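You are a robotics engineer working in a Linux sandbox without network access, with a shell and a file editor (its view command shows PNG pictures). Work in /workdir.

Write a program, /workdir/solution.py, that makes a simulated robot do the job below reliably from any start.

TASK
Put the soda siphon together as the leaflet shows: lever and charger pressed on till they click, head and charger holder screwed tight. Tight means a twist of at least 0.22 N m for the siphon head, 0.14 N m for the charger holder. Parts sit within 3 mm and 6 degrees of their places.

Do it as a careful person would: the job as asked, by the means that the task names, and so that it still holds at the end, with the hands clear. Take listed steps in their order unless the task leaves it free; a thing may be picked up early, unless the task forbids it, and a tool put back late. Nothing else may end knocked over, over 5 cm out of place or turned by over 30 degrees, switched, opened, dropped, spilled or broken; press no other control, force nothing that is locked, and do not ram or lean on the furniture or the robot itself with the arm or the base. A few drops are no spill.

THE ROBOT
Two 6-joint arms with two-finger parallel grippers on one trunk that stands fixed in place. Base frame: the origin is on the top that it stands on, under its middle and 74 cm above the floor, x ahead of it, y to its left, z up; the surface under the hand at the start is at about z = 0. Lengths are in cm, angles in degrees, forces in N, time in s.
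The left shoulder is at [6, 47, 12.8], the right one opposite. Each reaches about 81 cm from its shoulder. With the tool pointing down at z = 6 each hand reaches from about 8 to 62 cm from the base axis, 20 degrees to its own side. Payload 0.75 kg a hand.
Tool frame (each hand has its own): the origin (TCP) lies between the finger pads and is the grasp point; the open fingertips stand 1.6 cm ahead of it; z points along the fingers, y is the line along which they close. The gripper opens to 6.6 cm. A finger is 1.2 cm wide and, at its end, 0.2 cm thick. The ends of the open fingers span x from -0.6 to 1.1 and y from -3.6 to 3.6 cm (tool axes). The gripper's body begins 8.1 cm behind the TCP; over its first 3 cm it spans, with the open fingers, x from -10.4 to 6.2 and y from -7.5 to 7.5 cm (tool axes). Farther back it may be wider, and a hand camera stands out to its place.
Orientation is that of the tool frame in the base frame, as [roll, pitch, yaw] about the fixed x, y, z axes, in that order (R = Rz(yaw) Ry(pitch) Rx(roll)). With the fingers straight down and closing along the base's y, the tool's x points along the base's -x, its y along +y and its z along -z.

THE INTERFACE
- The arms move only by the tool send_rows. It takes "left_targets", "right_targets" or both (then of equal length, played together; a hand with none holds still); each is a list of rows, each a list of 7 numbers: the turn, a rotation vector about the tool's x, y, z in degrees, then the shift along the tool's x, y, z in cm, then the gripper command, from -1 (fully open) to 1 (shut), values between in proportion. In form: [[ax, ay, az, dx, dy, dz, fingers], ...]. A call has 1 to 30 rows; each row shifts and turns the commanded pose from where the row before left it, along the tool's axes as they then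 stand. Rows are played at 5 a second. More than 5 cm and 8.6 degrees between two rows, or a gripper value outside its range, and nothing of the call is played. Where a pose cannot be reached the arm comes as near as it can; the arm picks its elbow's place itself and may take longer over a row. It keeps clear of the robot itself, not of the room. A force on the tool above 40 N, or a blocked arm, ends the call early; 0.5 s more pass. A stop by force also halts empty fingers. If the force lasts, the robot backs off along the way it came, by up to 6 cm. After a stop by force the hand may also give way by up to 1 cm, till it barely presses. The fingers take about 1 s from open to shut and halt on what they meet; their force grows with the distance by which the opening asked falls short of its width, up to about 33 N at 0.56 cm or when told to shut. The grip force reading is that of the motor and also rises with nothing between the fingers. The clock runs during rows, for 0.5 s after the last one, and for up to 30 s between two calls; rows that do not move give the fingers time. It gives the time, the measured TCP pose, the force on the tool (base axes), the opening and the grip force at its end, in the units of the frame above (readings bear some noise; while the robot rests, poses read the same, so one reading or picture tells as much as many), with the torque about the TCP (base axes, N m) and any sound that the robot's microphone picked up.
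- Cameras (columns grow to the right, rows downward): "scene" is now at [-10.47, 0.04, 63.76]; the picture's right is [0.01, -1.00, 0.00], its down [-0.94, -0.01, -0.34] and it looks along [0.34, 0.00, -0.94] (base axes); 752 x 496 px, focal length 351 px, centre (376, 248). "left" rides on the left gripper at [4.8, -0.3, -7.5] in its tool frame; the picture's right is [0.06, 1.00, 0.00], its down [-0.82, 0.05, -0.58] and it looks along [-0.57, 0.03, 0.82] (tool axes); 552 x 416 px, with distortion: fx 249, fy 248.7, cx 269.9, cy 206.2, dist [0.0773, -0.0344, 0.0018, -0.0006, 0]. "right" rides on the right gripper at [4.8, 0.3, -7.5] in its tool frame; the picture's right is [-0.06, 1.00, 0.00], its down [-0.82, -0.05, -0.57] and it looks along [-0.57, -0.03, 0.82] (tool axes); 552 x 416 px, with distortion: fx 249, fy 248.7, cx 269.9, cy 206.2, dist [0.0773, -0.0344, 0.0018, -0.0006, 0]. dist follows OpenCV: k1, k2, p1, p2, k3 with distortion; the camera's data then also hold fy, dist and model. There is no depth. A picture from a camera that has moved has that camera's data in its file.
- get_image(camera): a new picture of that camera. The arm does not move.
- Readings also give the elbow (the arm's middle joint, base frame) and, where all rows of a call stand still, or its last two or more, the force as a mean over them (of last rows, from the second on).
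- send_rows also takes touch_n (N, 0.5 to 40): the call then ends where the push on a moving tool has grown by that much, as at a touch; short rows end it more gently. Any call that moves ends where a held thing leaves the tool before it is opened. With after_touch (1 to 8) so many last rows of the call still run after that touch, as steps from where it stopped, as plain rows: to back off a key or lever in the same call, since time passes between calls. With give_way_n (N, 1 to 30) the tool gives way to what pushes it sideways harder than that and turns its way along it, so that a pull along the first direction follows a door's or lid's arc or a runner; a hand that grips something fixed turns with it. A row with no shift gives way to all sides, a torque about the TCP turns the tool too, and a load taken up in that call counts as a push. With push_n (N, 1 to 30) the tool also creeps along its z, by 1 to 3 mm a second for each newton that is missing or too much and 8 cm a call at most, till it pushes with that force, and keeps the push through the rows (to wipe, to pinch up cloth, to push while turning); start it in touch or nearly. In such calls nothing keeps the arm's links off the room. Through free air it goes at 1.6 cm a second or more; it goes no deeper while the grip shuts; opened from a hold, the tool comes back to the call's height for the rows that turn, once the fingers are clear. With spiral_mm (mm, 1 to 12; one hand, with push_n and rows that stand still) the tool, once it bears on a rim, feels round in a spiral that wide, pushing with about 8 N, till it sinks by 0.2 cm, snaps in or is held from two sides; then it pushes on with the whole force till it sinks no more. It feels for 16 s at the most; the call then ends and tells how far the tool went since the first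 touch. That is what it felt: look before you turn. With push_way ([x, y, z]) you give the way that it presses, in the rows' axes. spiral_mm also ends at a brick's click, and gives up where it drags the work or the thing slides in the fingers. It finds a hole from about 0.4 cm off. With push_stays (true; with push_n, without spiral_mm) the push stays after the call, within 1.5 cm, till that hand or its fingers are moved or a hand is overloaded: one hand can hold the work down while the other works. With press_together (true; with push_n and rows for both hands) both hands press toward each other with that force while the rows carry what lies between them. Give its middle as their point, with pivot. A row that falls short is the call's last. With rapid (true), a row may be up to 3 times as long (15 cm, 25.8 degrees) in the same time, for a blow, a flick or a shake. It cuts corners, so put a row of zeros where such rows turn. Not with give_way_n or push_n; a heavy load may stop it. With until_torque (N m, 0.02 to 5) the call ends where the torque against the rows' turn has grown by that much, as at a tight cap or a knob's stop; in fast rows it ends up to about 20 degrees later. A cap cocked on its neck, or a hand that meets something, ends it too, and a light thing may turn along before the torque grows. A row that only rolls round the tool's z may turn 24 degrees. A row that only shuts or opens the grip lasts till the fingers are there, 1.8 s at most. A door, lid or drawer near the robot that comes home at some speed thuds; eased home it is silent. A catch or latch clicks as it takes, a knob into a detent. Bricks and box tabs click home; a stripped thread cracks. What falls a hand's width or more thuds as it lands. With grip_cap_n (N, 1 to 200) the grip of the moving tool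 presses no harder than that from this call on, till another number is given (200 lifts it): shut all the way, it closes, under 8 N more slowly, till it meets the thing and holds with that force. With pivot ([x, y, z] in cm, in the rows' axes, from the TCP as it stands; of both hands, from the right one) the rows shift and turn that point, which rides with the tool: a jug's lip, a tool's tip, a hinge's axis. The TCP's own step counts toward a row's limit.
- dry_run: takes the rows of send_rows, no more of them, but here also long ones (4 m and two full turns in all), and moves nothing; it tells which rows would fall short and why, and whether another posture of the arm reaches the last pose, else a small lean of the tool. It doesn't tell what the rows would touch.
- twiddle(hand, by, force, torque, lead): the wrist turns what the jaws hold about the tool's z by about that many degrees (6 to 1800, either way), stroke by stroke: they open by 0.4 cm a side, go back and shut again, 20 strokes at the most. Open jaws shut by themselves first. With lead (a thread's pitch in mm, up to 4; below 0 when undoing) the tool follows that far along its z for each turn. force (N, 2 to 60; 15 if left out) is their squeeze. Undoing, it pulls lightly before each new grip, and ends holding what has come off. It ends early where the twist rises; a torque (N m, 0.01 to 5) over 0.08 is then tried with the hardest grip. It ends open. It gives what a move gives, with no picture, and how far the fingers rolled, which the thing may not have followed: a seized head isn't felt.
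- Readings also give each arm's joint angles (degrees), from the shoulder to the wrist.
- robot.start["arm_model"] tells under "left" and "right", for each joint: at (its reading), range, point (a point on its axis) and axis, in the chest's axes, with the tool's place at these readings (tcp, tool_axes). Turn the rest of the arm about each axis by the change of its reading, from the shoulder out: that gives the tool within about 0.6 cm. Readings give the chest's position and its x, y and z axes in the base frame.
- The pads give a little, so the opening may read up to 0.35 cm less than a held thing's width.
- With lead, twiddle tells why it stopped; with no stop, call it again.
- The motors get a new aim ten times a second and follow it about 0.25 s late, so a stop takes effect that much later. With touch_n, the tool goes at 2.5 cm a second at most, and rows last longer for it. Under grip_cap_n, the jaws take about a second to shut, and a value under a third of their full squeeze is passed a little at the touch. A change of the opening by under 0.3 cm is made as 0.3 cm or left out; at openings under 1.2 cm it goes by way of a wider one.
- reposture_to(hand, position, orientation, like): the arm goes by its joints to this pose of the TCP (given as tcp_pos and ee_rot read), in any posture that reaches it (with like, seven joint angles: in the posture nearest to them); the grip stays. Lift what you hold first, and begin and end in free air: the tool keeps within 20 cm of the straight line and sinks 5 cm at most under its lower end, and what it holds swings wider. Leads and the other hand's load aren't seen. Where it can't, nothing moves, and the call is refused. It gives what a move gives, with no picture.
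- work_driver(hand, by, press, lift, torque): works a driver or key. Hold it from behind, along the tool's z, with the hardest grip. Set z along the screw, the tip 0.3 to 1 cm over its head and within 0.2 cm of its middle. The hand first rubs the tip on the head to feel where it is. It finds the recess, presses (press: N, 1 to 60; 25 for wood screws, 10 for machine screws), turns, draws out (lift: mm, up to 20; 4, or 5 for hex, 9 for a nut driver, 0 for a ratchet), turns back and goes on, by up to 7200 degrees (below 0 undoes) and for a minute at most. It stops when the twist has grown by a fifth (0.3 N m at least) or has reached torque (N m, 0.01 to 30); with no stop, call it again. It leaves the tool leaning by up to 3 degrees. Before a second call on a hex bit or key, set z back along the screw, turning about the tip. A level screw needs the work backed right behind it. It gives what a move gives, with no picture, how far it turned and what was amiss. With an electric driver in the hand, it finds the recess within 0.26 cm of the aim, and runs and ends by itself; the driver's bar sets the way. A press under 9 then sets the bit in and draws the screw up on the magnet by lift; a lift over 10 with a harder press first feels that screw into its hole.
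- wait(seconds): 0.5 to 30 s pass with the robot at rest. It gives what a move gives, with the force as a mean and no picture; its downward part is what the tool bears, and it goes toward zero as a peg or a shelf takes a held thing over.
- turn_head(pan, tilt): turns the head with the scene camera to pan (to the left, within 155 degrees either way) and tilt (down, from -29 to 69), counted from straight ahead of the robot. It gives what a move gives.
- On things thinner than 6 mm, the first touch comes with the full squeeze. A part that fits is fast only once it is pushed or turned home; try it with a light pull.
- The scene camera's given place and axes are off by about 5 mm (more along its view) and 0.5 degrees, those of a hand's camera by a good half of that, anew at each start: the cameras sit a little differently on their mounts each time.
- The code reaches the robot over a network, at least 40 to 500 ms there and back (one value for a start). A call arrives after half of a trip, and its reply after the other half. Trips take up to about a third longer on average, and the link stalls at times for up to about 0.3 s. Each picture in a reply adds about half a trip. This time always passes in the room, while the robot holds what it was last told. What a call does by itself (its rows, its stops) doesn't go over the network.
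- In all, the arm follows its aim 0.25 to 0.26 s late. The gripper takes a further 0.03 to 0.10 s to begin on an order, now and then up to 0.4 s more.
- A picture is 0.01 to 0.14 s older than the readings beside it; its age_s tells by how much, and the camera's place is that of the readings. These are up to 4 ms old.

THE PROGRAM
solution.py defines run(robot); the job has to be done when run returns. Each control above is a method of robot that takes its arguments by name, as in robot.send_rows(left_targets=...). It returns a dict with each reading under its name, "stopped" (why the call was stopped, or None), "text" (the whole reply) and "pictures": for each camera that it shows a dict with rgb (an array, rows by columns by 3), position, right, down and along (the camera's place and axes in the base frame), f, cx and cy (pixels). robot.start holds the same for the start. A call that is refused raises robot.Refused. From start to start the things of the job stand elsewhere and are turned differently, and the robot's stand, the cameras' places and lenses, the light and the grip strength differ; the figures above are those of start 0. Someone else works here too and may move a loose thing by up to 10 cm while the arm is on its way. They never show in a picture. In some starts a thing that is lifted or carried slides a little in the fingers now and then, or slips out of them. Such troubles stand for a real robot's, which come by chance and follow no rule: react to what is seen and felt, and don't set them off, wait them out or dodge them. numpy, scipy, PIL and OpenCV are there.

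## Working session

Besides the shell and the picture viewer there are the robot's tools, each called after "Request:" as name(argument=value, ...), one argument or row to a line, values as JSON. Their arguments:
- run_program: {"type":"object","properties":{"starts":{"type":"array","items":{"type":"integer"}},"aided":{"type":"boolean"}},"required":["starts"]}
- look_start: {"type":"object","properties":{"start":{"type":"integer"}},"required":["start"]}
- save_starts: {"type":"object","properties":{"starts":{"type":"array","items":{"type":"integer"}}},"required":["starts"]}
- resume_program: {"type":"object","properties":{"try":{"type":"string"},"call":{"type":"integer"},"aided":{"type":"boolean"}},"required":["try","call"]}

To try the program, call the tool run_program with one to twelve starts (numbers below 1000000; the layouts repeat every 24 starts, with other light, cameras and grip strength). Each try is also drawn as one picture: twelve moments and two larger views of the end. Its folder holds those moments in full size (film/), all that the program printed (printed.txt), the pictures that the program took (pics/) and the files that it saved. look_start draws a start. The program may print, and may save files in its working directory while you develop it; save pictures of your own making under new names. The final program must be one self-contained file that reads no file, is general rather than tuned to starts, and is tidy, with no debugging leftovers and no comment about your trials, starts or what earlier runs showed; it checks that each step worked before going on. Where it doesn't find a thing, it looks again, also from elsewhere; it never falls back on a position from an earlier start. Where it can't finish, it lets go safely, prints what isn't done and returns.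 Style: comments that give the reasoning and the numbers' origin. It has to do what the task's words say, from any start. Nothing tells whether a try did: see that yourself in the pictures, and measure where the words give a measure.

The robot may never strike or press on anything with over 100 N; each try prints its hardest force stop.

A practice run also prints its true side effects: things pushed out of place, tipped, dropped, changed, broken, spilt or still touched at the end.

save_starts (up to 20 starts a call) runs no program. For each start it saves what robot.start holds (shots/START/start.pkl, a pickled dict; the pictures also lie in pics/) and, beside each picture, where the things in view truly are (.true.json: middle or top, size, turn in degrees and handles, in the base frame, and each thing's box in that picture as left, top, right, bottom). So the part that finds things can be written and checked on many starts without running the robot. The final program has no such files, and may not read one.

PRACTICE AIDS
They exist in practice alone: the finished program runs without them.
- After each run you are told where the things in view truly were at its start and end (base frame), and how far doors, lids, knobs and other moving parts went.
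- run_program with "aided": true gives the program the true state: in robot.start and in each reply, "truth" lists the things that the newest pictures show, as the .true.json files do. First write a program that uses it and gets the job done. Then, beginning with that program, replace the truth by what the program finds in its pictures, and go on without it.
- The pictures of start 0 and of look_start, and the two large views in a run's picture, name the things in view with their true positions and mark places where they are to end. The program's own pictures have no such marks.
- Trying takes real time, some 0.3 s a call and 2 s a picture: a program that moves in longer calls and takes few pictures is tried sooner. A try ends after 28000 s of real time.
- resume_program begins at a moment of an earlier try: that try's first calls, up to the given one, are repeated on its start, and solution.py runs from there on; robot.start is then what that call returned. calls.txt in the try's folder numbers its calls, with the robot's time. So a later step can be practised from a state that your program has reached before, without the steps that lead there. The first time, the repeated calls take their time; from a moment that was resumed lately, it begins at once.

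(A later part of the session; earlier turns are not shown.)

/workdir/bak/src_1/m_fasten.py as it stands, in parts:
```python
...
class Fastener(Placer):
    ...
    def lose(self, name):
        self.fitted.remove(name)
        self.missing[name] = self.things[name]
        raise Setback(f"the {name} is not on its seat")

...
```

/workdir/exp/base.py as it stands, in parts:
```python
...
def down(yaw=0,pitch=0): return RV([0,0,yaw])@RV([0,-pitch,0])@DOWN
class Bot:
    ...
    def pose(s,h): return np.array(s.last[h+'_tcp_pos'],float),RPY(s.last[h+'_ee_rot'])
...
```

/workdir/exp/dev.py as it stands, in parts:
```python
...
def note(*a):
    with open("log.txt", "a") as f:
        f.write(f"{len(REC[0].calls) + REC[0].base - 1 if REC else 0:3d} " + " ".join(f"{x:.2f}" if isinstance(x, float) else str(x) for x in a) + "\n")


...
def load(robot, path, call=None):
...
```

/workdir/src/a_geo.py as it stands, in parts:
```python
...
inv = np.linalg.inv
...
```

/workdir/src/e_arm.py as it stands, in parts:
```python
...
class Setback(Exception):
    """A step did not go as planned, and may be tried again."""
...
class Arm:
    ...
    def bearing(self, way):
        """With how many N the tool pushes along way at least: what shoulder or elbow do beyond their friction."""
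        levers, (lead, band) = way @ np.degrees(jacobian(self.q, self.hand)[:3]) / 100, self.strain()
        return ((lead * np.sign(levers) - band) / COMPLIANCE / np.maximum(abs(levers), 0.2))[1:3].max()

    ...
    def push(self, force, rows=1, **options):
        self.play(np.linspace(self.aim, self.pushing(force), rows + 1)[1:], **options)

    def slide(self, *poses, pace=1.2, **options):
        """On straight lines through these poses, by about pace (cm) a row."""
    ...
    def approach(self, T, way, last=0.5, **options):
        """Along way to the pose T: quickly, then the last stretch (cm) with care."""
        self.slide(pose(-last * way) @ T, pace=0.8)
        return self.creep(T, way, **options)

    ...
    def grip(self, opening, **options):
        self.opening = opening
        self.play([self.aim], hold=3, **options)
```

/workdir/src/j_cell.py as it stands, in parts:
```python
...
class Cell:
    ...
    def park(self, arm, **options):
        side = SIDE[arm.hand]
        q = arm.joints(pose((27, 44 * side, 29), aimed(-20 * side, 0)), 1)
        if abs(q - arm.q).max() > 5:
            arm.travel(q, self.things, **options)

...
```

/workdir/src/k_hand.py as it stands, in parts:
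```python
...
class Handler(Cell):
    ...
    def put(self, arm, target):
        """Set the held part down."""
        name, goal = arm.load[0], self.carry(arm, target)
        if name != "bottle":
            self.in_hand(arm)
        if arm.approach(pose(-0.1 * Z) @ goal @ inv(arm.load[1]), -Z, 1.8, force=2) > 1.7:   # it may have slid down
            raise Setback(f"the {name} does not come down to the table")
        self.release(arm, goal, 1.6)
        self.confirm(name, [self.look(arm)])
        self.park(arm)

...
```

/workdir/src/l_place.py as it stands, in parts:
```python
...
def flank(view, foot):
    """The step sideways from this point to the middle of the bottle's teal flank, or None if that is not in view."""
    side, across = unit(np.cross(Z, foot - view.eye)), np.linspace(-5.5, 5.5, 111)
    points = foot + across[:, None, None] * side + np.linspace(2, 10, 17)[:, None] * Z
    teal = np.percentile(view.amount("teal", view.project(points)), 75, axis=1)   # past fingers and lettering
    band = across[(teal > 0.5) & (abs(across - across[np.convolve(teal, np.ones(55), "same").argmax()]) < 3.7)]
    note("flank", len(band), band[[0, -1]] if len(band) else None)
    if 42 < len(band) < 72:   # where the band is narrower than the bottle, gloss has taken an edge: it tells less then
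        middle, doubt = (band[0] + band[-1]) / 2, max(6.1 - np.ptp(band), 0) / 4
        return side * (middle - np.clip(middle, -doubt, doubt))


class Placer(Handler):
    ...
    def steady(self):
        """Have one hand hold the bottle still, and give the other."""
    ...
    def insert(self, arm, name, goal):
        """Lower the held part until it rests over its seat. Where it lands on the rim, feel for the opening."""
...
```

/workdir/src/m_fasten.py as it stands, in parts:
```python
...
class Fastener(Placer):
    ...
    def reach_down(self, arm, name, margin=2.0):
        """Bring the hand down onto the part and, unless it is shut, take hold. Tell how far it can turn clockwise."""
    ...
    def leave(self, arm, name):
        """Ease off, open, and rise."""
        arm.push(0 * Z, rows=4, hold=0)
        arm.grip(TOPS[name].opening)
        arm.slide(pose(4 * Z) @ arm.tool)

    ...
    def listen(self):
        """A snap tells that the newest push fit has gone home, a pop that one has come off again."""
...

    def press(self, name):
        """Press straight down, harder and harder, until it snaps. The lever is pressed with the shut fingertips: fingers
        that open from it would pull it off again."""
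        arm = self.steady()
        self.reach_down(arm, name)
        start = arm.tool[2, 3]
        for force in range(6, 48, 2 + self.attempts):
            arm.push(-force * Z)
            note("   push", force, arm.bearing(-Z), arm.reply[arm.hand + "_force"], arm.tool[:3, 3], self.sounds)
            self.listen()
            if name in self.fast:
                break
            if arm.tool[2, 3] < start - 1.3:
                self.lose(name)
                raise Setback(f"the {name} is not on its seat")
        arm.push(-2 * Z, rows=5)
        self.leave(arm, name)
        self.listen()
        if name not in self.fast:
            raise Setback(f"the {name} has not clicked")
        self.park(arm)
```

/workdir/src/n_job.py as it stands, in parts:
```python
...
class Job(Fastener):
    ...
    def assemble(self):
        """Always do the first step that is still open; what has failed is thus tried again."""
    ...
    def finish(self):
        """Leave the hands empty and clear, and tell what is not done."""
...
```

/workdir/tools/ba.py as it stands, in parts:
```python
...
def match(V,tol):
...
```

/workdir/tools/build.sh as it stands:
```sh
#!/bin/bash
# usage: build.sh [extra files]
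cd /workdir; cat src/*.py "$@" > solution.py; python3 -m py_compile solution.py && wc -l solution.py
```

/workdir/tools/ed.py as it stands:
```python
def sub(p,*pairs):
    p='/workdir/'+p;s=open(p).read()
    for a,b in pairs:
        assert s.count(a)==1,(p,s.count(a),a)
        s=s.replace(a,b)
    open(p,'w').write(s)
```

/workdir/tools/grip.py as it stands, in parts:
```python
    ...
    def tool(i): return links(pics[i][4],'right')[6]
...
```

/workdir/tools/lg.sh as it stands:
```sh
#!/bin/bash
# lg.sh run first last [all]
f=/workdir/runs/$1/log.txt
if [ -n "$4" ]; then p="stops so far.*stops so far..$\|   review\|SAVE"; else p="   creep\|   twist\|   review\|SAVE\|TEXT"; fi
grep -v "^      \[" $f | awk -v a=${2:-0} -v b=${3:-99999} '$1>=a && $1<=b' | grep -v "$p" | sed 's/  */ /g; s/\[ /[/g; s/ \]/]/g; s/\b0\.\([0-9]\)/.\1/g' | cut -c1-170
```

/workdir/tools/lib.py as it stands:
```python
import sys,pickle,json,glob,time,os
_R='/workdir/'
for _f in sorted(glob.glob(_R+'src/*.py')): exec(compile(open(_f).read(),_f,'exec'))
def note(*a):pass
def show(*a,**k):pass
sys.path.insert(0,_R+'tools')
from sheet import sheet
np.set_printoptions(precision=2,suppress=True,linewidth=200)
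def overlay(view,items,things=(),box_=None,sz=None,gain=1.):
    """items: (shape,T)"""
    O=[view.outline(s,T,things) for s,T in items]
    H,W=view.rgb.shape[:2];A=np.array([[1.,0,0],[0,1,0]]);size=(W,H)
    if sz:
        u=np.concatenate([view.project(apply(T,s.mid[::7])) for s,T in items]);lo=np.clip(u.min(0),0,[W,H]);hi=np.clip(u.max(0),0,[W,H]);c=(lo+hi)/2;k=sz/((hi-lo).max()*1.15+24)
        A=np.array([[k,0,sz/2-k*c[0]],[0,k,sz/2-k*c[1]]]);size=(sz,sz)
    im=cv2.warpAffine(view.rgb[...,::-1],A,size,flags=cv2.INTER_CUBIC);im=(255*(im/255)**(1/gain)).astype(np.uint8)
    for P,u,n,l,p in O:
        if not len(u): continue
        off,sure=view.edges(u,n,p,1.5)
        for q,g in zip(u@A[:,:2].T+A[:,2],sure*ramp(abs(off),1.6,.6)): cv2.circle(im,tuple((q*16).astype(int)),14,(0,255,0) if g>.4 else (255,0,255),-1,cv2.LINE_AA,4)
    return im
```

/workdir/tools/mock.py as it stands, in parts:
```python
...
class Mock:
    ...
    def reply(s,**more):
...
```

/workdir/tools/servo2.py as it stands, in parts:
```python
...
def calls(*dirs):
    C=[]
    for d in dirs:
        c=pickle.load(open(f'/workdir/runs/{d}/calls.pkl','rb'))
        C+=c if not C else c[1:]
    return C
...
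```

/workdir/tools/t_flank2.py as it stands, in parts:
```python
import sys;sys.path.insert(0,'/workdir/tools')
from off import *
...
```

```bash
cd /workdir; export OMP_NUM_THREADS=1 OPENBLAS_NUM_THREADS=1; cp -r src bak/src_049; cat > /tmp/e.py <<'EOF'
import sys; sys.path.insert(0,'/workdir/tools')
from ed import sub
sub('/workdir/src/k_hand.py',
('''        """Set the held part down."""
''','''        """Set the held part down. It is lowered until it is felt to rest, as it may have slid down in the fingers."""
'''),
('''        if arm.approach(pose(-0.1 * Z) @ goal @ inv(arm.load[1]), -Z, 1.8, force=2) > 1.7:   # it may have slid down
            raise Setback(f"the {name} does not come down to the table")
''','''        arm.approach(pose(-0.1 * Z) @ goal @ inv(arm.load[1]), -Z, 1.8, force=2)
'''))
sub('/workdir/src/l_place.py',
('''    band = across[(teal > 0.5) & (abs(across - across[np.convolve(teal, np.ones(55), "same").argmax()]) < 3.7)]
''','''    band = across[(teal > 0.5) & (abs(across - across[np.convolve(teal, np.ones(57), "same").argmax()]) < 3.5)]
'''),
('''    if 42 < len(band) < 72:   # where the band is narrower than the bottle, gloss has taken an edge: it tells less then
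        middle, doubt = (band[0] + band[-1]) / 2, max(6.1 - np.ptp(band), 0) / 4
''','''    if len(band) > 42:   # gloss may take from its width, and something blue behind it add to it: it tells less then
        middle, doubt = (band[0] + band[-1]) / 2, max((6.1 - np.ptp(band)) / 4, (np.ptp(band) - 5.8) / 2)
'''))
sub('/workdir/src/m_fasten.py',
('''    def press(self, name):
        """Press straight down, harder and harder, until it snaps. The lever is pressed with the shut fingertips: fingers
        that open from it would pull it off again."""
        arm = self.steady()
        self.reach_down(arm, name)
        start = arm.tool[2, 3]
        for force in range(6, 48, 2 + self.attempts):
            arm.push(-force * Z)
            note("   push", force, arm.bearing(-Z), arm.reply[arm.hand + "_force"], arm.tool[:3, 3], self.sounds)
            self.listen()
            if name in self.fast:
                break
            if arm.tool[2, 3] < start - 1.3:
                self.lose(name)
                raise Setback(f"the {name} is not on its seat")
        arm.push(-2 * Z, rows=5)
        self.leave(arm, name)
        self.listen()
        if name not in self.fast:
            raise Setback(f"the {name} has not clicked")
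        self.park(arm)
''','''    def bear_down(self, arm, name):
        """Press straight down, harder and harder, until the part snaps home, and leave it. Tell whether the hand sank
        farther instead than the part has to go."""
        start = arm.tool[2, 3]
        for force in range(6, 48, 2 + self.attempts):
            arm.push(-force * Z)
            note("   push", force, arm.bearing(-Z), arm.reply[arm.hand + "_force"], arm.tool[:3, 3], self.sounds)
            self.listen()
            sunk = arm.tool[2, 3] < start - 1.2
            if name in self.fast or sunk:
                break
        arm.push(-2 * Z, rows=5)
        self.leave(arm, name)
        self.listen()
        return sunk and name not in self.fast

    def press(self, name):
        """The lever is pressed with the shut fingertips: fingers that open from it would pull it off again. The charger is
        held, to keep it upright; but the pads slide at some 20 N, and if that is too little its top is pressed too."""
        arm = self.steady()
        self.reach_down(arm, name)
        start = arm.tool
        sunk = self.bear_down(arm, name)
        if sunk and name == "charger":   # its top is 2.2 cm above the fingertips' hold, and 0.5 more until it is home
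            arm.slide(pose(4 * Z) @ start)
            arm.grip(0.6)
            arm.approach(pose(2.2 * Z) @ start, -Z, 1.1)
            sunk = self.bear_down(arm, name)
        if sunk:
            self.lose(name)
        if name not in self.fast:
            raise Setback(f"the {name} has not clicked")
        self.park(arm)
'''))
EOF
python3 /tmp/e.py; cat > exp/m12.py <<'EOF'


def main(robot):
    job = load(robot, "/workdir/runs/049_start205/state_3_0.pkl"); job.assemble(); job.finish()
EOF
tools/build.sh exp/dev.py exp/m12.py; grep -n "PAD_X\b.*=\|^TIP\|TIP," src/d_body.py src/c_kin.py | head
```

```text
2373 solution.py
src/d_body.py:47:PAD_X, TIP = 0.3, 1.6   # the fingers' centre line, and their tips, in the tool's frame
src/d_body.py:48:TIPS = pose((PAD_X, 0, TIP))Traceback (most recent call last):
  File "/tmp/e.py", line 3, in <module>
    sub('/workdir/src/k_hand.py',
    ~~~^^^^^^^^^^^^^^^^^^^^^^^^^^
    ('''        """Set the held part down."""
    ^^^^^^^^^^^^^^^^^^^^^^^^^^^^^^^^^^^^^^^^^
    ...<4 lines>...
    ''','''        arm.approach(pose(-0.1 * Z) @ goal @ inv(arm.load[1]), -Z, 1.8, force=2)
    ^^^^^^^^^^^^^^^^^^^^^^^^^^^^^^^^^^^^^^^^^^^^^^^^^^^^^^^^^^^^^^^^^^^^^^^^^^^^^^^^^^^^^^^
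    '''))
    ^^^^^
  File "/workdir/tools/ed.py", line 2, in sub
    p='/workdir/'+p;s=open(p).read()
                      ~~~~^^^
FileNotFoundError: [Errno 2] No such file or directory: '/workdir//workdir/src/k_hand.py'
```

Request:
resume_program(
  try="049_start205",
  call=463,
)

```text
start 205: the program ran to its end; ended at 1465 s after 242 calls; force stops 0; side effects: none; picture: runs/050_start205/film.png
truly, at the start (base frame, cm): soda siphon bottle middle [12.0, 3.6, 7.7], turned -117.0 degrees; neck tube middle [3.6, 27.0, 2.4], turned 149.0 degrees; dip tube middle [20.7, 24.2, 8.2], turned -83.0 degrees; gasket middle [19.1, -7.1, 0.4], turned -10.0 degrees; siphon head middle [15.3, -21.8, 2.8], turned 134.0 degrees; siphon lever middle [4.9, -10.9, 0.9], turned -5.0 degrees; soda charger middle [9.0, -10.7, 0.9], turned -86.0 degrees; charger holder middle [3.5, -25.7, 1.4], turned -10.0 degrees; leaflet middle [42.7, -0.3, 13.3], turned -94.0 degrees; drying block middle [20.7, 24.2, 1.5], turned -83.0 degrees; leaflet middle [65.1, -4.0, 13.3], turned 90.0 degrees
truly, at the end (base frame, cm): soda siphon bottle middle [12.1, 4.2, 7.7], turned -114.0 degrees; siphon head middle [11.1, 2.2, 17.0], turned -60.0 degrees; siphon lever middle [14.1, 5.3, 19.7], turned -60.0 degrees; charger holder middle [13.8, 1.2, 21.5], turned -33.0 degrees; drying block middle [20.7, 24.2, 1.5], turned -83.0 degrees
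Setback: the charger is not on its seat
Setback: the charger is not on its seat
The siphon is put together.
```

```bash
cd /workdir; export OMP_NUM_THREADS=1 OPENBLAS_NUM_THREADS=1; diff -rq src bak/src_049; grep -c bear_down src/m_fasten.py; ls /tmp/e.py && if ! grep -q bear_down src/m_fasten.py; then sed -i "s#sub('/workdir/src#sub('src#" /tmp/e.py; python3 /tmp/e.py; fi; diff -r src bak/src_049 | grep -c '^[<>]'; tools/build.sh exp/dev.py exp/m12.py; grep -c bear_down solution.py
```

```text
0
/tmp/e.py
41
2384 solution.py
3
```

Request:
resume_program(
  try="049_start205",
  call=463,
)

```text
start 205: the program ran to its end; ended at 1367 s after 202 calls; force stops 1, the hardest at 40 N; side effects: none; picture: runs/051_start205/film.png
truly, at the start (base frame, cm): soda siphon bottle middle [12.0, 3.6, 7.7], turned -117.0 degrees; neck tube middle [3.6, 27.0, 2.4], turned 149.0 degrees; dip tube middle [20.7, 24.2, 8.2], turned -83.0 degrees; gasket middle [19.1, -7.1, 0.4], turned -10.0 degrees; siphon head middle [15.3, -21.8, 2.8], turned 134.0 degrees; siphon lever middle [4.9, -10.9, 0.9], turned -5.0 degrees; soda charger middle [9.0, -10.7, 0.9], turned -86.0 degrees; charger holder middle [3.5, -25.7, 1.4], turned -10.0 degrees; leaflet middle [42.7, -0.3, 13.3], turned -94.0 degrees; drying block middle [20.7, 24.2, 1.5], turned -83.0 degrees; leaflet middle [65.1, -4.0, 13.3], turned 90.0 degrees
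truly, at the end (base frame, cm): soda siphon bottle middle [12.1, 4.1, 7.7], turned -113.0 degrees; siphon head middle [11.1, 2.0, 17.0], turned -59.0 degrees; siphon lever middle [14.1, 5.2, 19.7], turned -59.0 degrees; charger holder middle [13.9, 1.1, 21.5], turned -34.0 degrees; drying block middle [20.7, 24.2, 1.5], turned -83.0 degrees
Setback: the left arm was stopped: stopped in row 3 (left hand): the force on the tool passed its limit at 40 N (the readings are from after the stop); the commanded pose is now the measured one
The siphon is put together.
```

```bash
cd /workdir; tools/lg.sh 051_start205 463 540 all | grep -v "review"
```

```text
464 STEP press charger 949.80
464 reach down charger left 1.48 .00 [80.4 24.93 44.64 3.18 108.17 107.74]
466 sighted head .85 [.07 0. -.16 -0. -0. -.02]
468 creep [-.06 0. -.75] .00 [-0. -.09 -.09] -1.73
469 creep [-.03 -.07 -.51] .00 [-.01 -.1 -.06] -2.01
470 creep [-.01 -.02 -.26] .00 [.08 -.06 -.02] -1.28
471 creep [.03 -.09 .02] .00 [.03 -.08 .01] -1.05
471 short -.02 [13.03 1.55 23.79] [11.23 4.36 14.3]
472 grip charger 1.62 33.50
473 push 6 11.53 [3.0, -16.5, 21.4] [13.1 1.55 23.8] []
474 push 8 12.35 [-1.3, 1.9, 7.9] [13.14 1.55 23.64] []
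475 push 10 16.28 [3.2, -16.2, 26.1] [13.15 1.59 23.6] []
476 push 12 17.93 [3.1, -14.8, 27.0] [13.19 1.65 23.55] []
477 push 14 16.20 [.4, -1.9, 19.9] [13.2 1.67 23.54] []
478 push 16 22.48 [2.1, -16.2, 32.9] [13.26 1.68 23.46] []
479 push 18 22.73 [4.8, -15.8, 33.0] [13.26 1.69 23.35] []
480 push 20 22.01 [1.2, -11.0, 31.6] [13.27 1.7 23.32] []
481 push 22 20.42 [.5, -.9, 24.4] [13.28 1.68 23.22] []
482 push 24 23.63 [1.8, -5.4, 27.1] [13.3 1.7 22.93] []
483 push 26 23.70 [1.3, -9.6, 32.0] [13.32 1.71 22.68] []
484 push 28 24.02 [1.5, -5.9, 29.5] [13.36 1.67 22.18] []
492 creep [.06 -.08 -.92] .00 [.12 .05 .14] -1.73
493 creep [.06 -.05 -.83] .08 [.17 .06 .35] -2.49
494 creep [-0. .01 -.52] .00 [.14 .06 .43] -1.96
495 creep [-.01 -.05 -.41] .06 [.45 .1 .49] -.43
496 creep [-.01 -.07 -.41] .23 [.9 .16 .49] 1.18
497 creep [-.01 -.07 -.4] .39 [1.07 .19 .49] 2.17
498 creep [-.01 -.08 -.4] .56 [1.57 .26 .49] 3.84
499 creep [-.01 -.09 -.4] .73 [1.69 .29 .49] 5.31
500 push 6 12.40 [2.9, -16.0, 25.6] [13.08 1.64 26.39] []
501 push 8 10.28 [-1.4, 7.3, 8.2] [13.08 1.66 26.38] []
502 push 10 16.35 [3.2, -14.5, 28.1] [13.08 1.66 26.38] []
503 push 12 15.24 [.1, -5.2, 22.3] [13.08 1.68 26.36] []
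504 push 14 17.38 [-.1, -5.3, 24.2] [13.09 1.68 26.37] []
505 push 16 16.93 [-3.6, 10.6, 12.3] [13.06 1.82 26.36] []
506 SETBACK the left arm was stopped: stopped in row 3 (left hand): the force on the tool passed its limit at 40 N (the readings are from after the stop); the commanded p
508 STALL [80.37 17.6 54.14 2.99 99.79 107.15]
511 STEP press charger 1017.70
511 reach down charger left 1.41 .00 [80.32 24.78 45.21 3.18 107.75 107.63]
513 sighted head .84 [-.03 .02 -.04 -0. -0. .1]
515 creep [.05 .03 -.79] .00 [-.1 .07 .02] -2.10
516 creep [.03 -.02 -.49] .00 [-.19 .07 .02] -1.47
517 creep [.03 -.06 -.22] .00 [-.17 .07 -.01] -1.49
518 creep [.03 -.04 .01] .00 [.05 .1 .01] -1.28
518 short -.01 [13.01 1.53 23.75] [11.2 4.38 14.26]
519 grip charger 1.64 32.60
520 push 6 6.90 [-2.5, 12.4, 2.2] [13.01 1.53 23.73] []
521 push 9 10.59 [-2.0, 8.3, 8.3] [13.01 1.52 23.73] []
522 push 12 11.93 [-.1, -.8, 16.9] [13.02 1.52 23.72] []
523 push 15 18.25 [1.6, -9.2, 26.2] [13.02 1.52 23.71] []
524 push 18 17.66 [-.2, -3.5, 23.8] [13.03 1.53 23.7] []
525 push 21 21.04 [1.4, -5.5, 28.1] [13.07 1.55 23.69] []
526 push 24 23.25 [1.8, -9.3, 32.1] [13.05 1.53 23.58] []
527 push 27 23.27 [1.2, -8.5, 31.6] [13.1 1.52 23.31] []
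528 push 30 23.83 [.9, -7.4, 31.5] [13.18 1.48 22.63] []
529 push 33 23.20 [1.2, -6.4, 29.3] [13.18 1.39 21.34] ['snap']
535 STEP place holder 1057.60
539 take holder 2.71 right [108.39 -15.54 137.9 -8.94 59.57 128.56] [.99 -0. -.13] (0, 0, 4.6)
```

```bash
cd /workdir; cat > /tmp/snaps.py <<'EOF'
import glob,re
for kind in ('lever','charger'):
    out=[]
    for f in sorted(glob.glob('runs/04[1-9]*/log.txt'))+sorted(glob.glob('runs/05*/log.txt')):
        cur=None;res=[]
        for l in open(f):
            if 'STEP' in l:
                if cur is not None: res.append(cur)
                cur={'p':[],'g':0,'s':''} if 'press '+kind in l else None
            elif cur is not None:
                m=re.match(r'\s*\d+\s+push (\d+) (\S+) \[(.*?)\]',l)
                if m: cur['p'].append((int(m[1]),float(m[2]),sum(float(x)**2 for x in m[3].split(','))**.5,'snap' in l))
                m=re.match(r'\s*\d+ grip charger \S+ (\S+)',l)
                if m: cur['g']=float(m[1])
                if 'SETBACK' in l: cur['s']='!stop' if 'stopped' in l else '!'
        if cur is not None: res.append(cur)
        s=[f"{c['p'][-1][0]}/{max(p[1] for p in c['p']):.0f}/{max(p[2] for p in c['p']):.0f}"+(f"g{c['g']:.0f}" if c['g'] else '')+c['s'] for c in res if c['p']]
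        if s: out.append(f.split('start')[1].split('/')[0]+':'+','.join(s))
    print(kind,' '.join(out))
EOF
python3 /tmp/snaps.py; grep -l "push_n" exp/*.py tools/*.py bak/*/*.py
```

```text
lever 16:10/14/23 17:18/19/24 19:22/24/26 20:20/24/26 22:20/20/27 23:16/20/30 42:8/13/23 45:22/23/29 59:18/17/25 61:8/13/27 120:12/16/26 121:12/15/23 122:16/20/21 123:20/20/28 124:15/15/19 125:10/13/21 126:20/19/25 127:10/13/14 128:10/15/23 129:14/17/24 131:18/20/25 132:16/19/22 133:20/20/29 134:10/13/21 136:20/24/33 137:16/19/28 139:10/14/22 140:10/14/14 141:10/13/21 142:16/22/33 157:18/17/18 161:8/13/14 162:8/13/22 155:14/19/28 200:8/12/19 202:16/20/28 203:12/17/24 204:12/14/23 205:8/11/15 206:10/12/17 207:12/15/26
charger 16:26/24/31g33 17:20/16/22g34 19:22/23/26g33 20:20/23/27g33 22:22/24/31g33 23:12/13/18g33 42:22/22/30g33 45:22/22/27g32 59:28/24/31g33 61:12/13/24g26 120:20/18/22g31 121:18/24/34g33 122:18/20/24g33 123:18/20/27g33 124:24/23/31g32 125:18/20/29g33 126:26/24/32g33 127:20/19/24g33 128:16/16/24g33 129:14/14/22g33 131:24/23/31g33 132:22/22/31g33 133:18/21/32g33 134:20/21/28g33 136:14/16/24g33 137:18/18/26g33 139:18/18/24g29 140:18/19/26g31 141:18/20/26g33 142:20/22/31g33 157:12/13/21g33 161:24/21/30g33 162:16/18/27g33 155:16/15/21g32 200:16/15/21g28 202:22/21/25g33 203:22/21/23g28 204:22/22/24g33 205:28/24/35g33!,30/24/34g33!,26/24/28g33 206:18/16/24g33 207:26/19/26g33!,15/13/21g33 205:28/24/35g33!,30/24/34g34!,30/24/33g33 205:16/24/37g34!stop,33/24/33g33
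exp/m_sp.py
```

```bash
cd /workdir; cat > exp/m12.py <<'EOF'


def main(robot):
    t = robot.start["time"]
    job = load(robot, "/workdir/runs/049_start201/state_8_0.pkl" if t < 600 else "/workdir/runs/049_start207/state_3_0.pkl"); job.assemble(); job.finish()
EOF
tools/build.sh exp/dev.py exp/m12.py
```

```text
2385 solution.py
```

Request:
resume_program(
  try="049_start207",
  call=519,
)

```text
start 207: the program ran to its end; ended at 1527 s after 182 calls; force stops 1, the hardest at 40 N; side effects: none; picture: runs/052_start207/film.png
truly, at the start (base frame, cm): soda siphon bottle middle [1.0, 10.7, 7.7], turned -118.0 degrees; neck tube middle [21.3, -7.0, 2.4], turned -40.0 degrees; dip tube middle [1.2, -20.3, 8.2], turned 88.0 degrees; gasket middle [9.2, 11.2, 0.4], turned -92.0 degrees; siphon head middle [14.2, 29.0, 2.8], turned -172.0 degrees; siphon lever middle [15.3, 11.5, 0.9], turned -150.0 degrees; soda charger middle [7.0, -11.9, 0.9], turned -73.0 degrees; charger holder middle [2.6, 32.4, 1.4], turned 122.0 degrees
truly, at the end (base frame, cm): soda siphon bottle middle [0.7, 17.3, 7.7], turned -126.0 degrees; siphon head middle [1.1, 19.5, 17.0], turned 137.0 degrees; siphon lever middle [-0.8, 15.6, 19.8], turned 138.0 degrees; charger holder middle [-1.8, 19.6, 21.6], turned 122.0 degrees; drying block middle [1.2, -20.3, 1.5], turned 88.0 degrees
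Setback: the left arm was stopped: stopped in row 3 (left hand): the force on the tool passed its limit at 40 N (the readings are from after the stop); the commanded pose is now the measured one
The siphon is put together.
```

Request:
resume_program(
  try="049_start201",
  call=217,
)

```text
start 201: the program ran to its end; ended at 1294 s after 399 calls; force stops 0; side effects: none; picture: runs/053_start201/film.png
truly, at the start (base frame, cm): soda siphon bottle middle [19.2, 24.2, 7.7], turned 2.0 degrees; neck tube middle [-13.3, -20.4, 2.4], turned 72.0 degrees; dip tube middle [-0.2, -21.1, 8.2], turned 88.0 degrees; gasket middle [8.4, -22.1, 0.4], turned -16.0 degrees; siphon head middle [8.3, 23.3, 2.8], turned 58.0 degrees; siphon lever middle [-2.6, 31.2, 0.9], turned -48.0 degrees; soda charger middle [1.7, 11.4, 0.9], turned 127.0 degrees; charger holder middle [11.4, -0.5, 1.4], turned 75.0 degrees
truly, at the end (base frame, cm): soda siphon bottle middle [16.7, 18.7, 3.0], turned 7.0 degrees; neck tube middle [16.2, 25.9, 2.9], turned 3.0 degrees; dip tube middle [16.2, 26.7, 2.5], turned 1.0 degrees; gasket middle [16.4, 33.3, 1.4], turned 171.0 degrees; siphon head middle [8.3, 23.3, 2.8], turned 58.0 degrees; siphon lever middle [-2.6, 31.2, 0.9], turned -48.0 degrees; soda charger middle [1.7, 11.4, 0.9], turned 127.0 degrees; charger holder middle [11.4, -0.5, 1.4], turned 75.0 degrees; drying block middle [-0.2, -21.1, 1.5], turned 88.0 degrees
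Setback: the bottle is not where it was
Setback: the bottle is nowhere to be seen
Setback: the bottle is nowhere to be seen
Setback: the bottle is nowhere to be seen
Setback: the bottle is nowhere to be seen
Setback: the bottle is nowhere to be seen
Setback: the bottle is nowhere to be seen
Not done: place the head, screw the head, place the lever, press the lever, place the charger, press the charger, place the holder, screw the holder
```

```bash
cd /workdir; tools/lg.sh 053_start201 217 275 all | head -60; tools/lg.sh 052_start207 519 580 all | grep -v "creep\|review"; ls runs/053_start201 runs/053_start201/film
```

```text
218 STEP place head 425.60
218 outlook 
218 move bottle 24.66 [19.2 14.4 0.]
218 take bottle 1.01 left [91.65 26.08 60.87 -6.72 79.15 17.24] [-.26 0. -.97] (0, 0, 10.2)
221 sighted gasket .87 [-.04 .08 -.08 0. 0. 0.]
223 sighted gasket .86 [.03 -.08 -.06 0. 0. -0.]
223 sighted gasket .90 [0. -0. -.01 0. 0. -0.]
225 creep [.35 -1.08 -3.96] .00 [-.13 .23 .14] -.27
226 creep [.31 -1. -3.67] .00 [-.23 .23 .11] .06
227 creep [.28 -.92 -3.3] .00 [-.4 .2 .09] -.91
228 creep [.24 -.85 -3.13] .00 [-.38 .19 .04] -.69
229 creep [.22 -.73 -2.88] .00 [-.3 .22 .07] -.68
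230 creep [.2 -.6 -2.76] .02 [-0. .21 .09] .63
231 creep [.18 -.67 -2.47] .00 [-.18 .2 .07] -.24
232 creep [.08 -.56 -2.24] .00 [-.02 .18 -.01] .58
233 creep [.11 -.51 -1.99] .00 [-.02 .16 -.04] .70
234 creep [.08 -.46 -1.62] .00 [-.2 .15 -.06] -.59
235 creep [.09 -.42 -1.46] .00 [-.23 .15 -.06] -.09
236 creep [.1 -.33 -1.22] .00 [-.2 .13 -.09] -.36
237 creep [.1 -.32 -.91] .00 [-.44 .14 -.1] -.62
238 creep [.08 -.3 -.44] .00 [-.86 .15 -.08] -.17
239 creep [.1 -.16 -.06] .00 [-1.1 .13 -.08] -.53
240 creep [.04 -.01 0.] .00 [-1.01 .14 -.15] -.47
241 grip bottle 5.98 32.90
242 lane 27
245 creep [-.03 .17 -2.41] .15 [1.43 .41 .03] 12.65
249 sighted gasket .00 [0. 0. 0. 0. 0. 0.]
249 SETBACK the bottle is not where it was
260 retrace .09 [-1.8 .78 .01]
520 STEP press charger 1120.80
520 reach down charger left .35 .00 [109.25 -11.76 94.17 -2.6 95.48 -19.06]
522 sighted head .78 [-0. -.13 -.04 -0. 0. -.13]
526 short .04 [-2.84 19.3 23.89] [-.06 17.25 14.35]
527 grip charger 1.62 33.30
528 push 6 7.13 [-1.1, -2.3, 14.4] [-2.86 19.31 23.87] []
529 push 8 10.27 [-2.5, -4.4, 17.9] [-2.87 19.31 23.84] []
530 push 10 10.75 [.6, 1.4, 12.4] [-2.86 19.33 23.81] []
531 push 12 13.02 [-1.5, -3.3, 21.1] [-2.86 19.33 23.78] []
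532 push 14 14.84 [.6, .4, 16.7] [-2.84 19.33 23.76] []
533 push 16 17.08 [-1.0, -4.0, 23.1] [-2.81 19.38 23.66] []
534 push 18 17.69 [-.8, -.7, 23.9] [-2.74 19.43 23.57] []
535 push 20 18.07 [-.4, -.5, 21.5] [-2.7 19.48 23.44] []
536 push 22 19.53 [.6, -.2, 21.2] [-2.68 19.48 23.26] []
537 push 24 19.57 [-.3, -1.1, 24.9] [-2.66 19.51 22.99] []
538 push 26 18.88 [.0, -.9, 23.7] [-2.62 19.59 22.51] []
551 push 6 8.40 [1.6, 1.1, 11.7] [-2.79 19.33 26.41] []
552 push 8 11.80 [-.5, -5.6, 20.0] [-2.77 19.33 26.4] []
553 push 10 12.34 [1.0, -.3, 15.8] [-2.76 19.34 26.39] []
554 push 12 16.93 [-1.9, -5.9, 26.0] [-2.75 19.34 26.37] []
555 push 14 17.07 [-1.2, -1.7, 22.0] [-2.73 19.35 26.36] []
556 push 16 22.93 [-1.9, -6.0, 31.3] [-2.72 19.36 26.34] []
557 push 18 21.52 [-1.0, -1.5, 28.4] [-2.69 19.37 26.33] []
558 push 20 25.91 [-.6, -4.2, 34.5] [-2.64 19.38 26.3] []
559 push 22 25.35 [-.4, -.7, 31.0] [-2.6 19.38 26.28] []
560 SETBACK the left arm was stopped: stopped in row 3 (left hand): the force on the tool passed its limit at 40 N (the readings are from after the stop); the commanded p
562 STALL [108.79 -14.3 96.49 -3.02 92.03 -19.39]
565 STEP press charger 1194.30
565 reach down charger left .35 .00 [109.17 -11.55 94.04 -2.6 95.4 -19.26]
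567 sighted head .73 [.01 -.08 -.01 0. 0. -.16]
572 short .00 [-2.83 19.22 23.84] [-.05 17.17 14.34]
573 grip charger 1.62 33.20
574 push 6 6.83 [1.4, 3.5, 7.1] [-2.78 19.24 23.84] []
575 push 9 10.70 [-1.6, -3.5, 18.3] [-2.78 19.25 23.83] []
576 push 12 11.01 [-1.1, -2.0, 16.8] [-2.78 19.26 23.81] []
577 push 15 13.59 [-.1, -.1, 18.1] [-2.79 19.26 23.77] []
578 push 18 16.04 [.1, 3.6, 17.4] [-2.79 19.26 23.57] ['snap']
runs/053_start201:
calls.pkl
calls.txt
film
film.png
log.txt
pics
printed.txt
shown.pkl
solution.py
state_8_0.pkl

runs/053_start201/film:
00_0s.png
01_62s.png
02_105s.png
03_253s.png
04_397s.png
05_563s.png
06_700s.png
07_884s.png
08_975s.png
09_1056s.png
10_1166s.png
11_1294s.png
```

View /workdir/runs/053_start201/film.png

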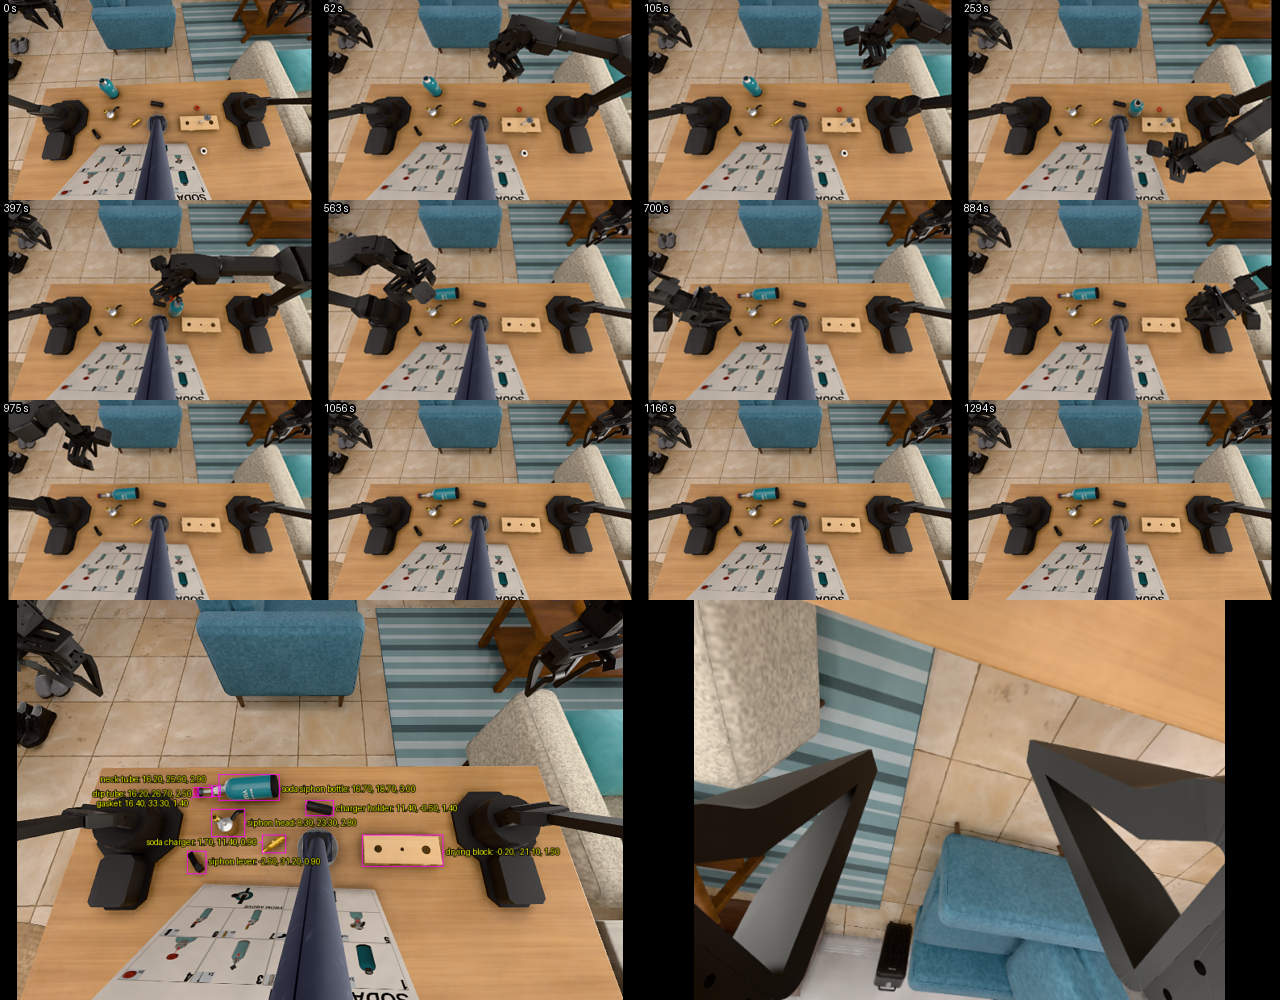

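```bash
cd /workdir; export OMP_NUM_THREADS=1 OPENBLAS_NUM_THREADS=1; cat tools/off.py | head -50; python3 - <<'EOF'
import pickle,numpy as np,cv2
c=pickle.load(open('runs/053_start201/calls.pkl','rb'))
ims=[]
for k in range(240-217,251-217):
    n,a,r=c[k]
    if n=='get_image':
        ims.append(list(r['pictures'].values())[0]['rgb'][...,::-1]); print(k+217,n); continue
    print(k+217,n,len(a.get('left_targets',[])),r['time'],r['left_tcp_pos'],r['left_ee_rot'],r['left_gripper_width'],r['left_grasp_force'],r['left_force'],r.get('heard'),r['stopped'])
n,a,r=c[223-217]; ims.insert(0,list(r['pictures'].values())[0]['rgb'][...,::-1])
cv2.imwrite('view/p.png',np.hstack(ims[:2]))
EOF
```

```text
import sys;sys.path.insert(0,'/workdir/tools')
from lib import *
_n,_s=note,show
exec(open('/workdir/exp/dev.py').read());note,show=_n,_s
class Dummy: pass
def state(path): return load(Dummy(),'/workdir/runs/'+path)
class Replay:
    """gives back the recorded replies in order"""
    class Refused(Exception): pass
    def __init__(s,d,first=0):
        s.C=pickle.load(open(f'/workdir/runs/{d}/calls.pkl','rb'));s.k=first;s.start=s.C[first][2]
    def __getattr__(s,n):
        def g(**k):
            s.k+=1;assert s.C[s.k][0]==n,(s.k,n,s.C[s.k][0]);return s.C[s.k][2]
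        return g
def at(job,d,k):
    """put the job's arms where they were at recorded call k, and take that picture if it is one"""
    R=Replay(d,k-1);job.robot=R
    for a in job.arms: a.robot=R;a.read([c[2] for c in R.C[:k+1] if 'left_tcp_pos' in c[2]][-1])
    if R.C[k][0]=='get_image':
        c=R.C[k][1]['camera'];return job.look(None if c=='scene' else job.arms[c=='right'])
240 send_rows 3 488.3 [7.22, -8.62, 10.73] [177.2, 14.3, 104.4] 6.61 0.1 [-0.5, 21.3, -2.9] None None
241 send_rows 4 489.9 [7.28, -8.67, 10.74] [177.2, 14.4, 104.4] 5.98 32.9 [-0.3, 7.7, 1.7] None None
242 send_rows 5 491.6 [7.33, -8.54, 12.57] [176.9, 13.4, 104.6] 5.98 33.0 [0.0, 2.1, -12.3] None None
243 send_rows 29 498.1 [19.34, 14.48, 12.86] [178.0, 12.6, 103.7] 5.84 29.5 [4.4, -14.1, -0.7] None None
244 send_rows 3 499.4 [19.44, 14.13, 12.91] [177.9, 14.2, 103.6] 5.84 30.3 [2.8, -4.0, 16.3] None None
245 send_rows 3 500.6 [19.39, 14.22, 12.89] [177.8, 14.7, 103.7] 5.84 30.4 [3.9, -5.9, 19.4] None None
246 send_rows 1 501.4 [19.39, 14.22, 12.9] [177.8, 14.8, 103.7] 5.84 29.7 [-1.2, 5.1, -4.1] None None
247 send_rows 4 503.5 [19.41, 14.23, 12.9] [177.7, 14.8, 103.7] 6.61 0.1 [-0.1, -1.2, 0.5] None None
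248 send_rows 8 505.8 [19.1, 15.69, 17.73] [177.8, 14.6, 104.2] 6.61 0.0 [-1.3, -0.5, -8.1] None None
249 get_image
250 send_rows 18 510.3 [26.75, 44.38, 29.06] [177.2, -0.8, 160.5] 6.61 0.1 [0.5, -1.9, -8.6] None None
```

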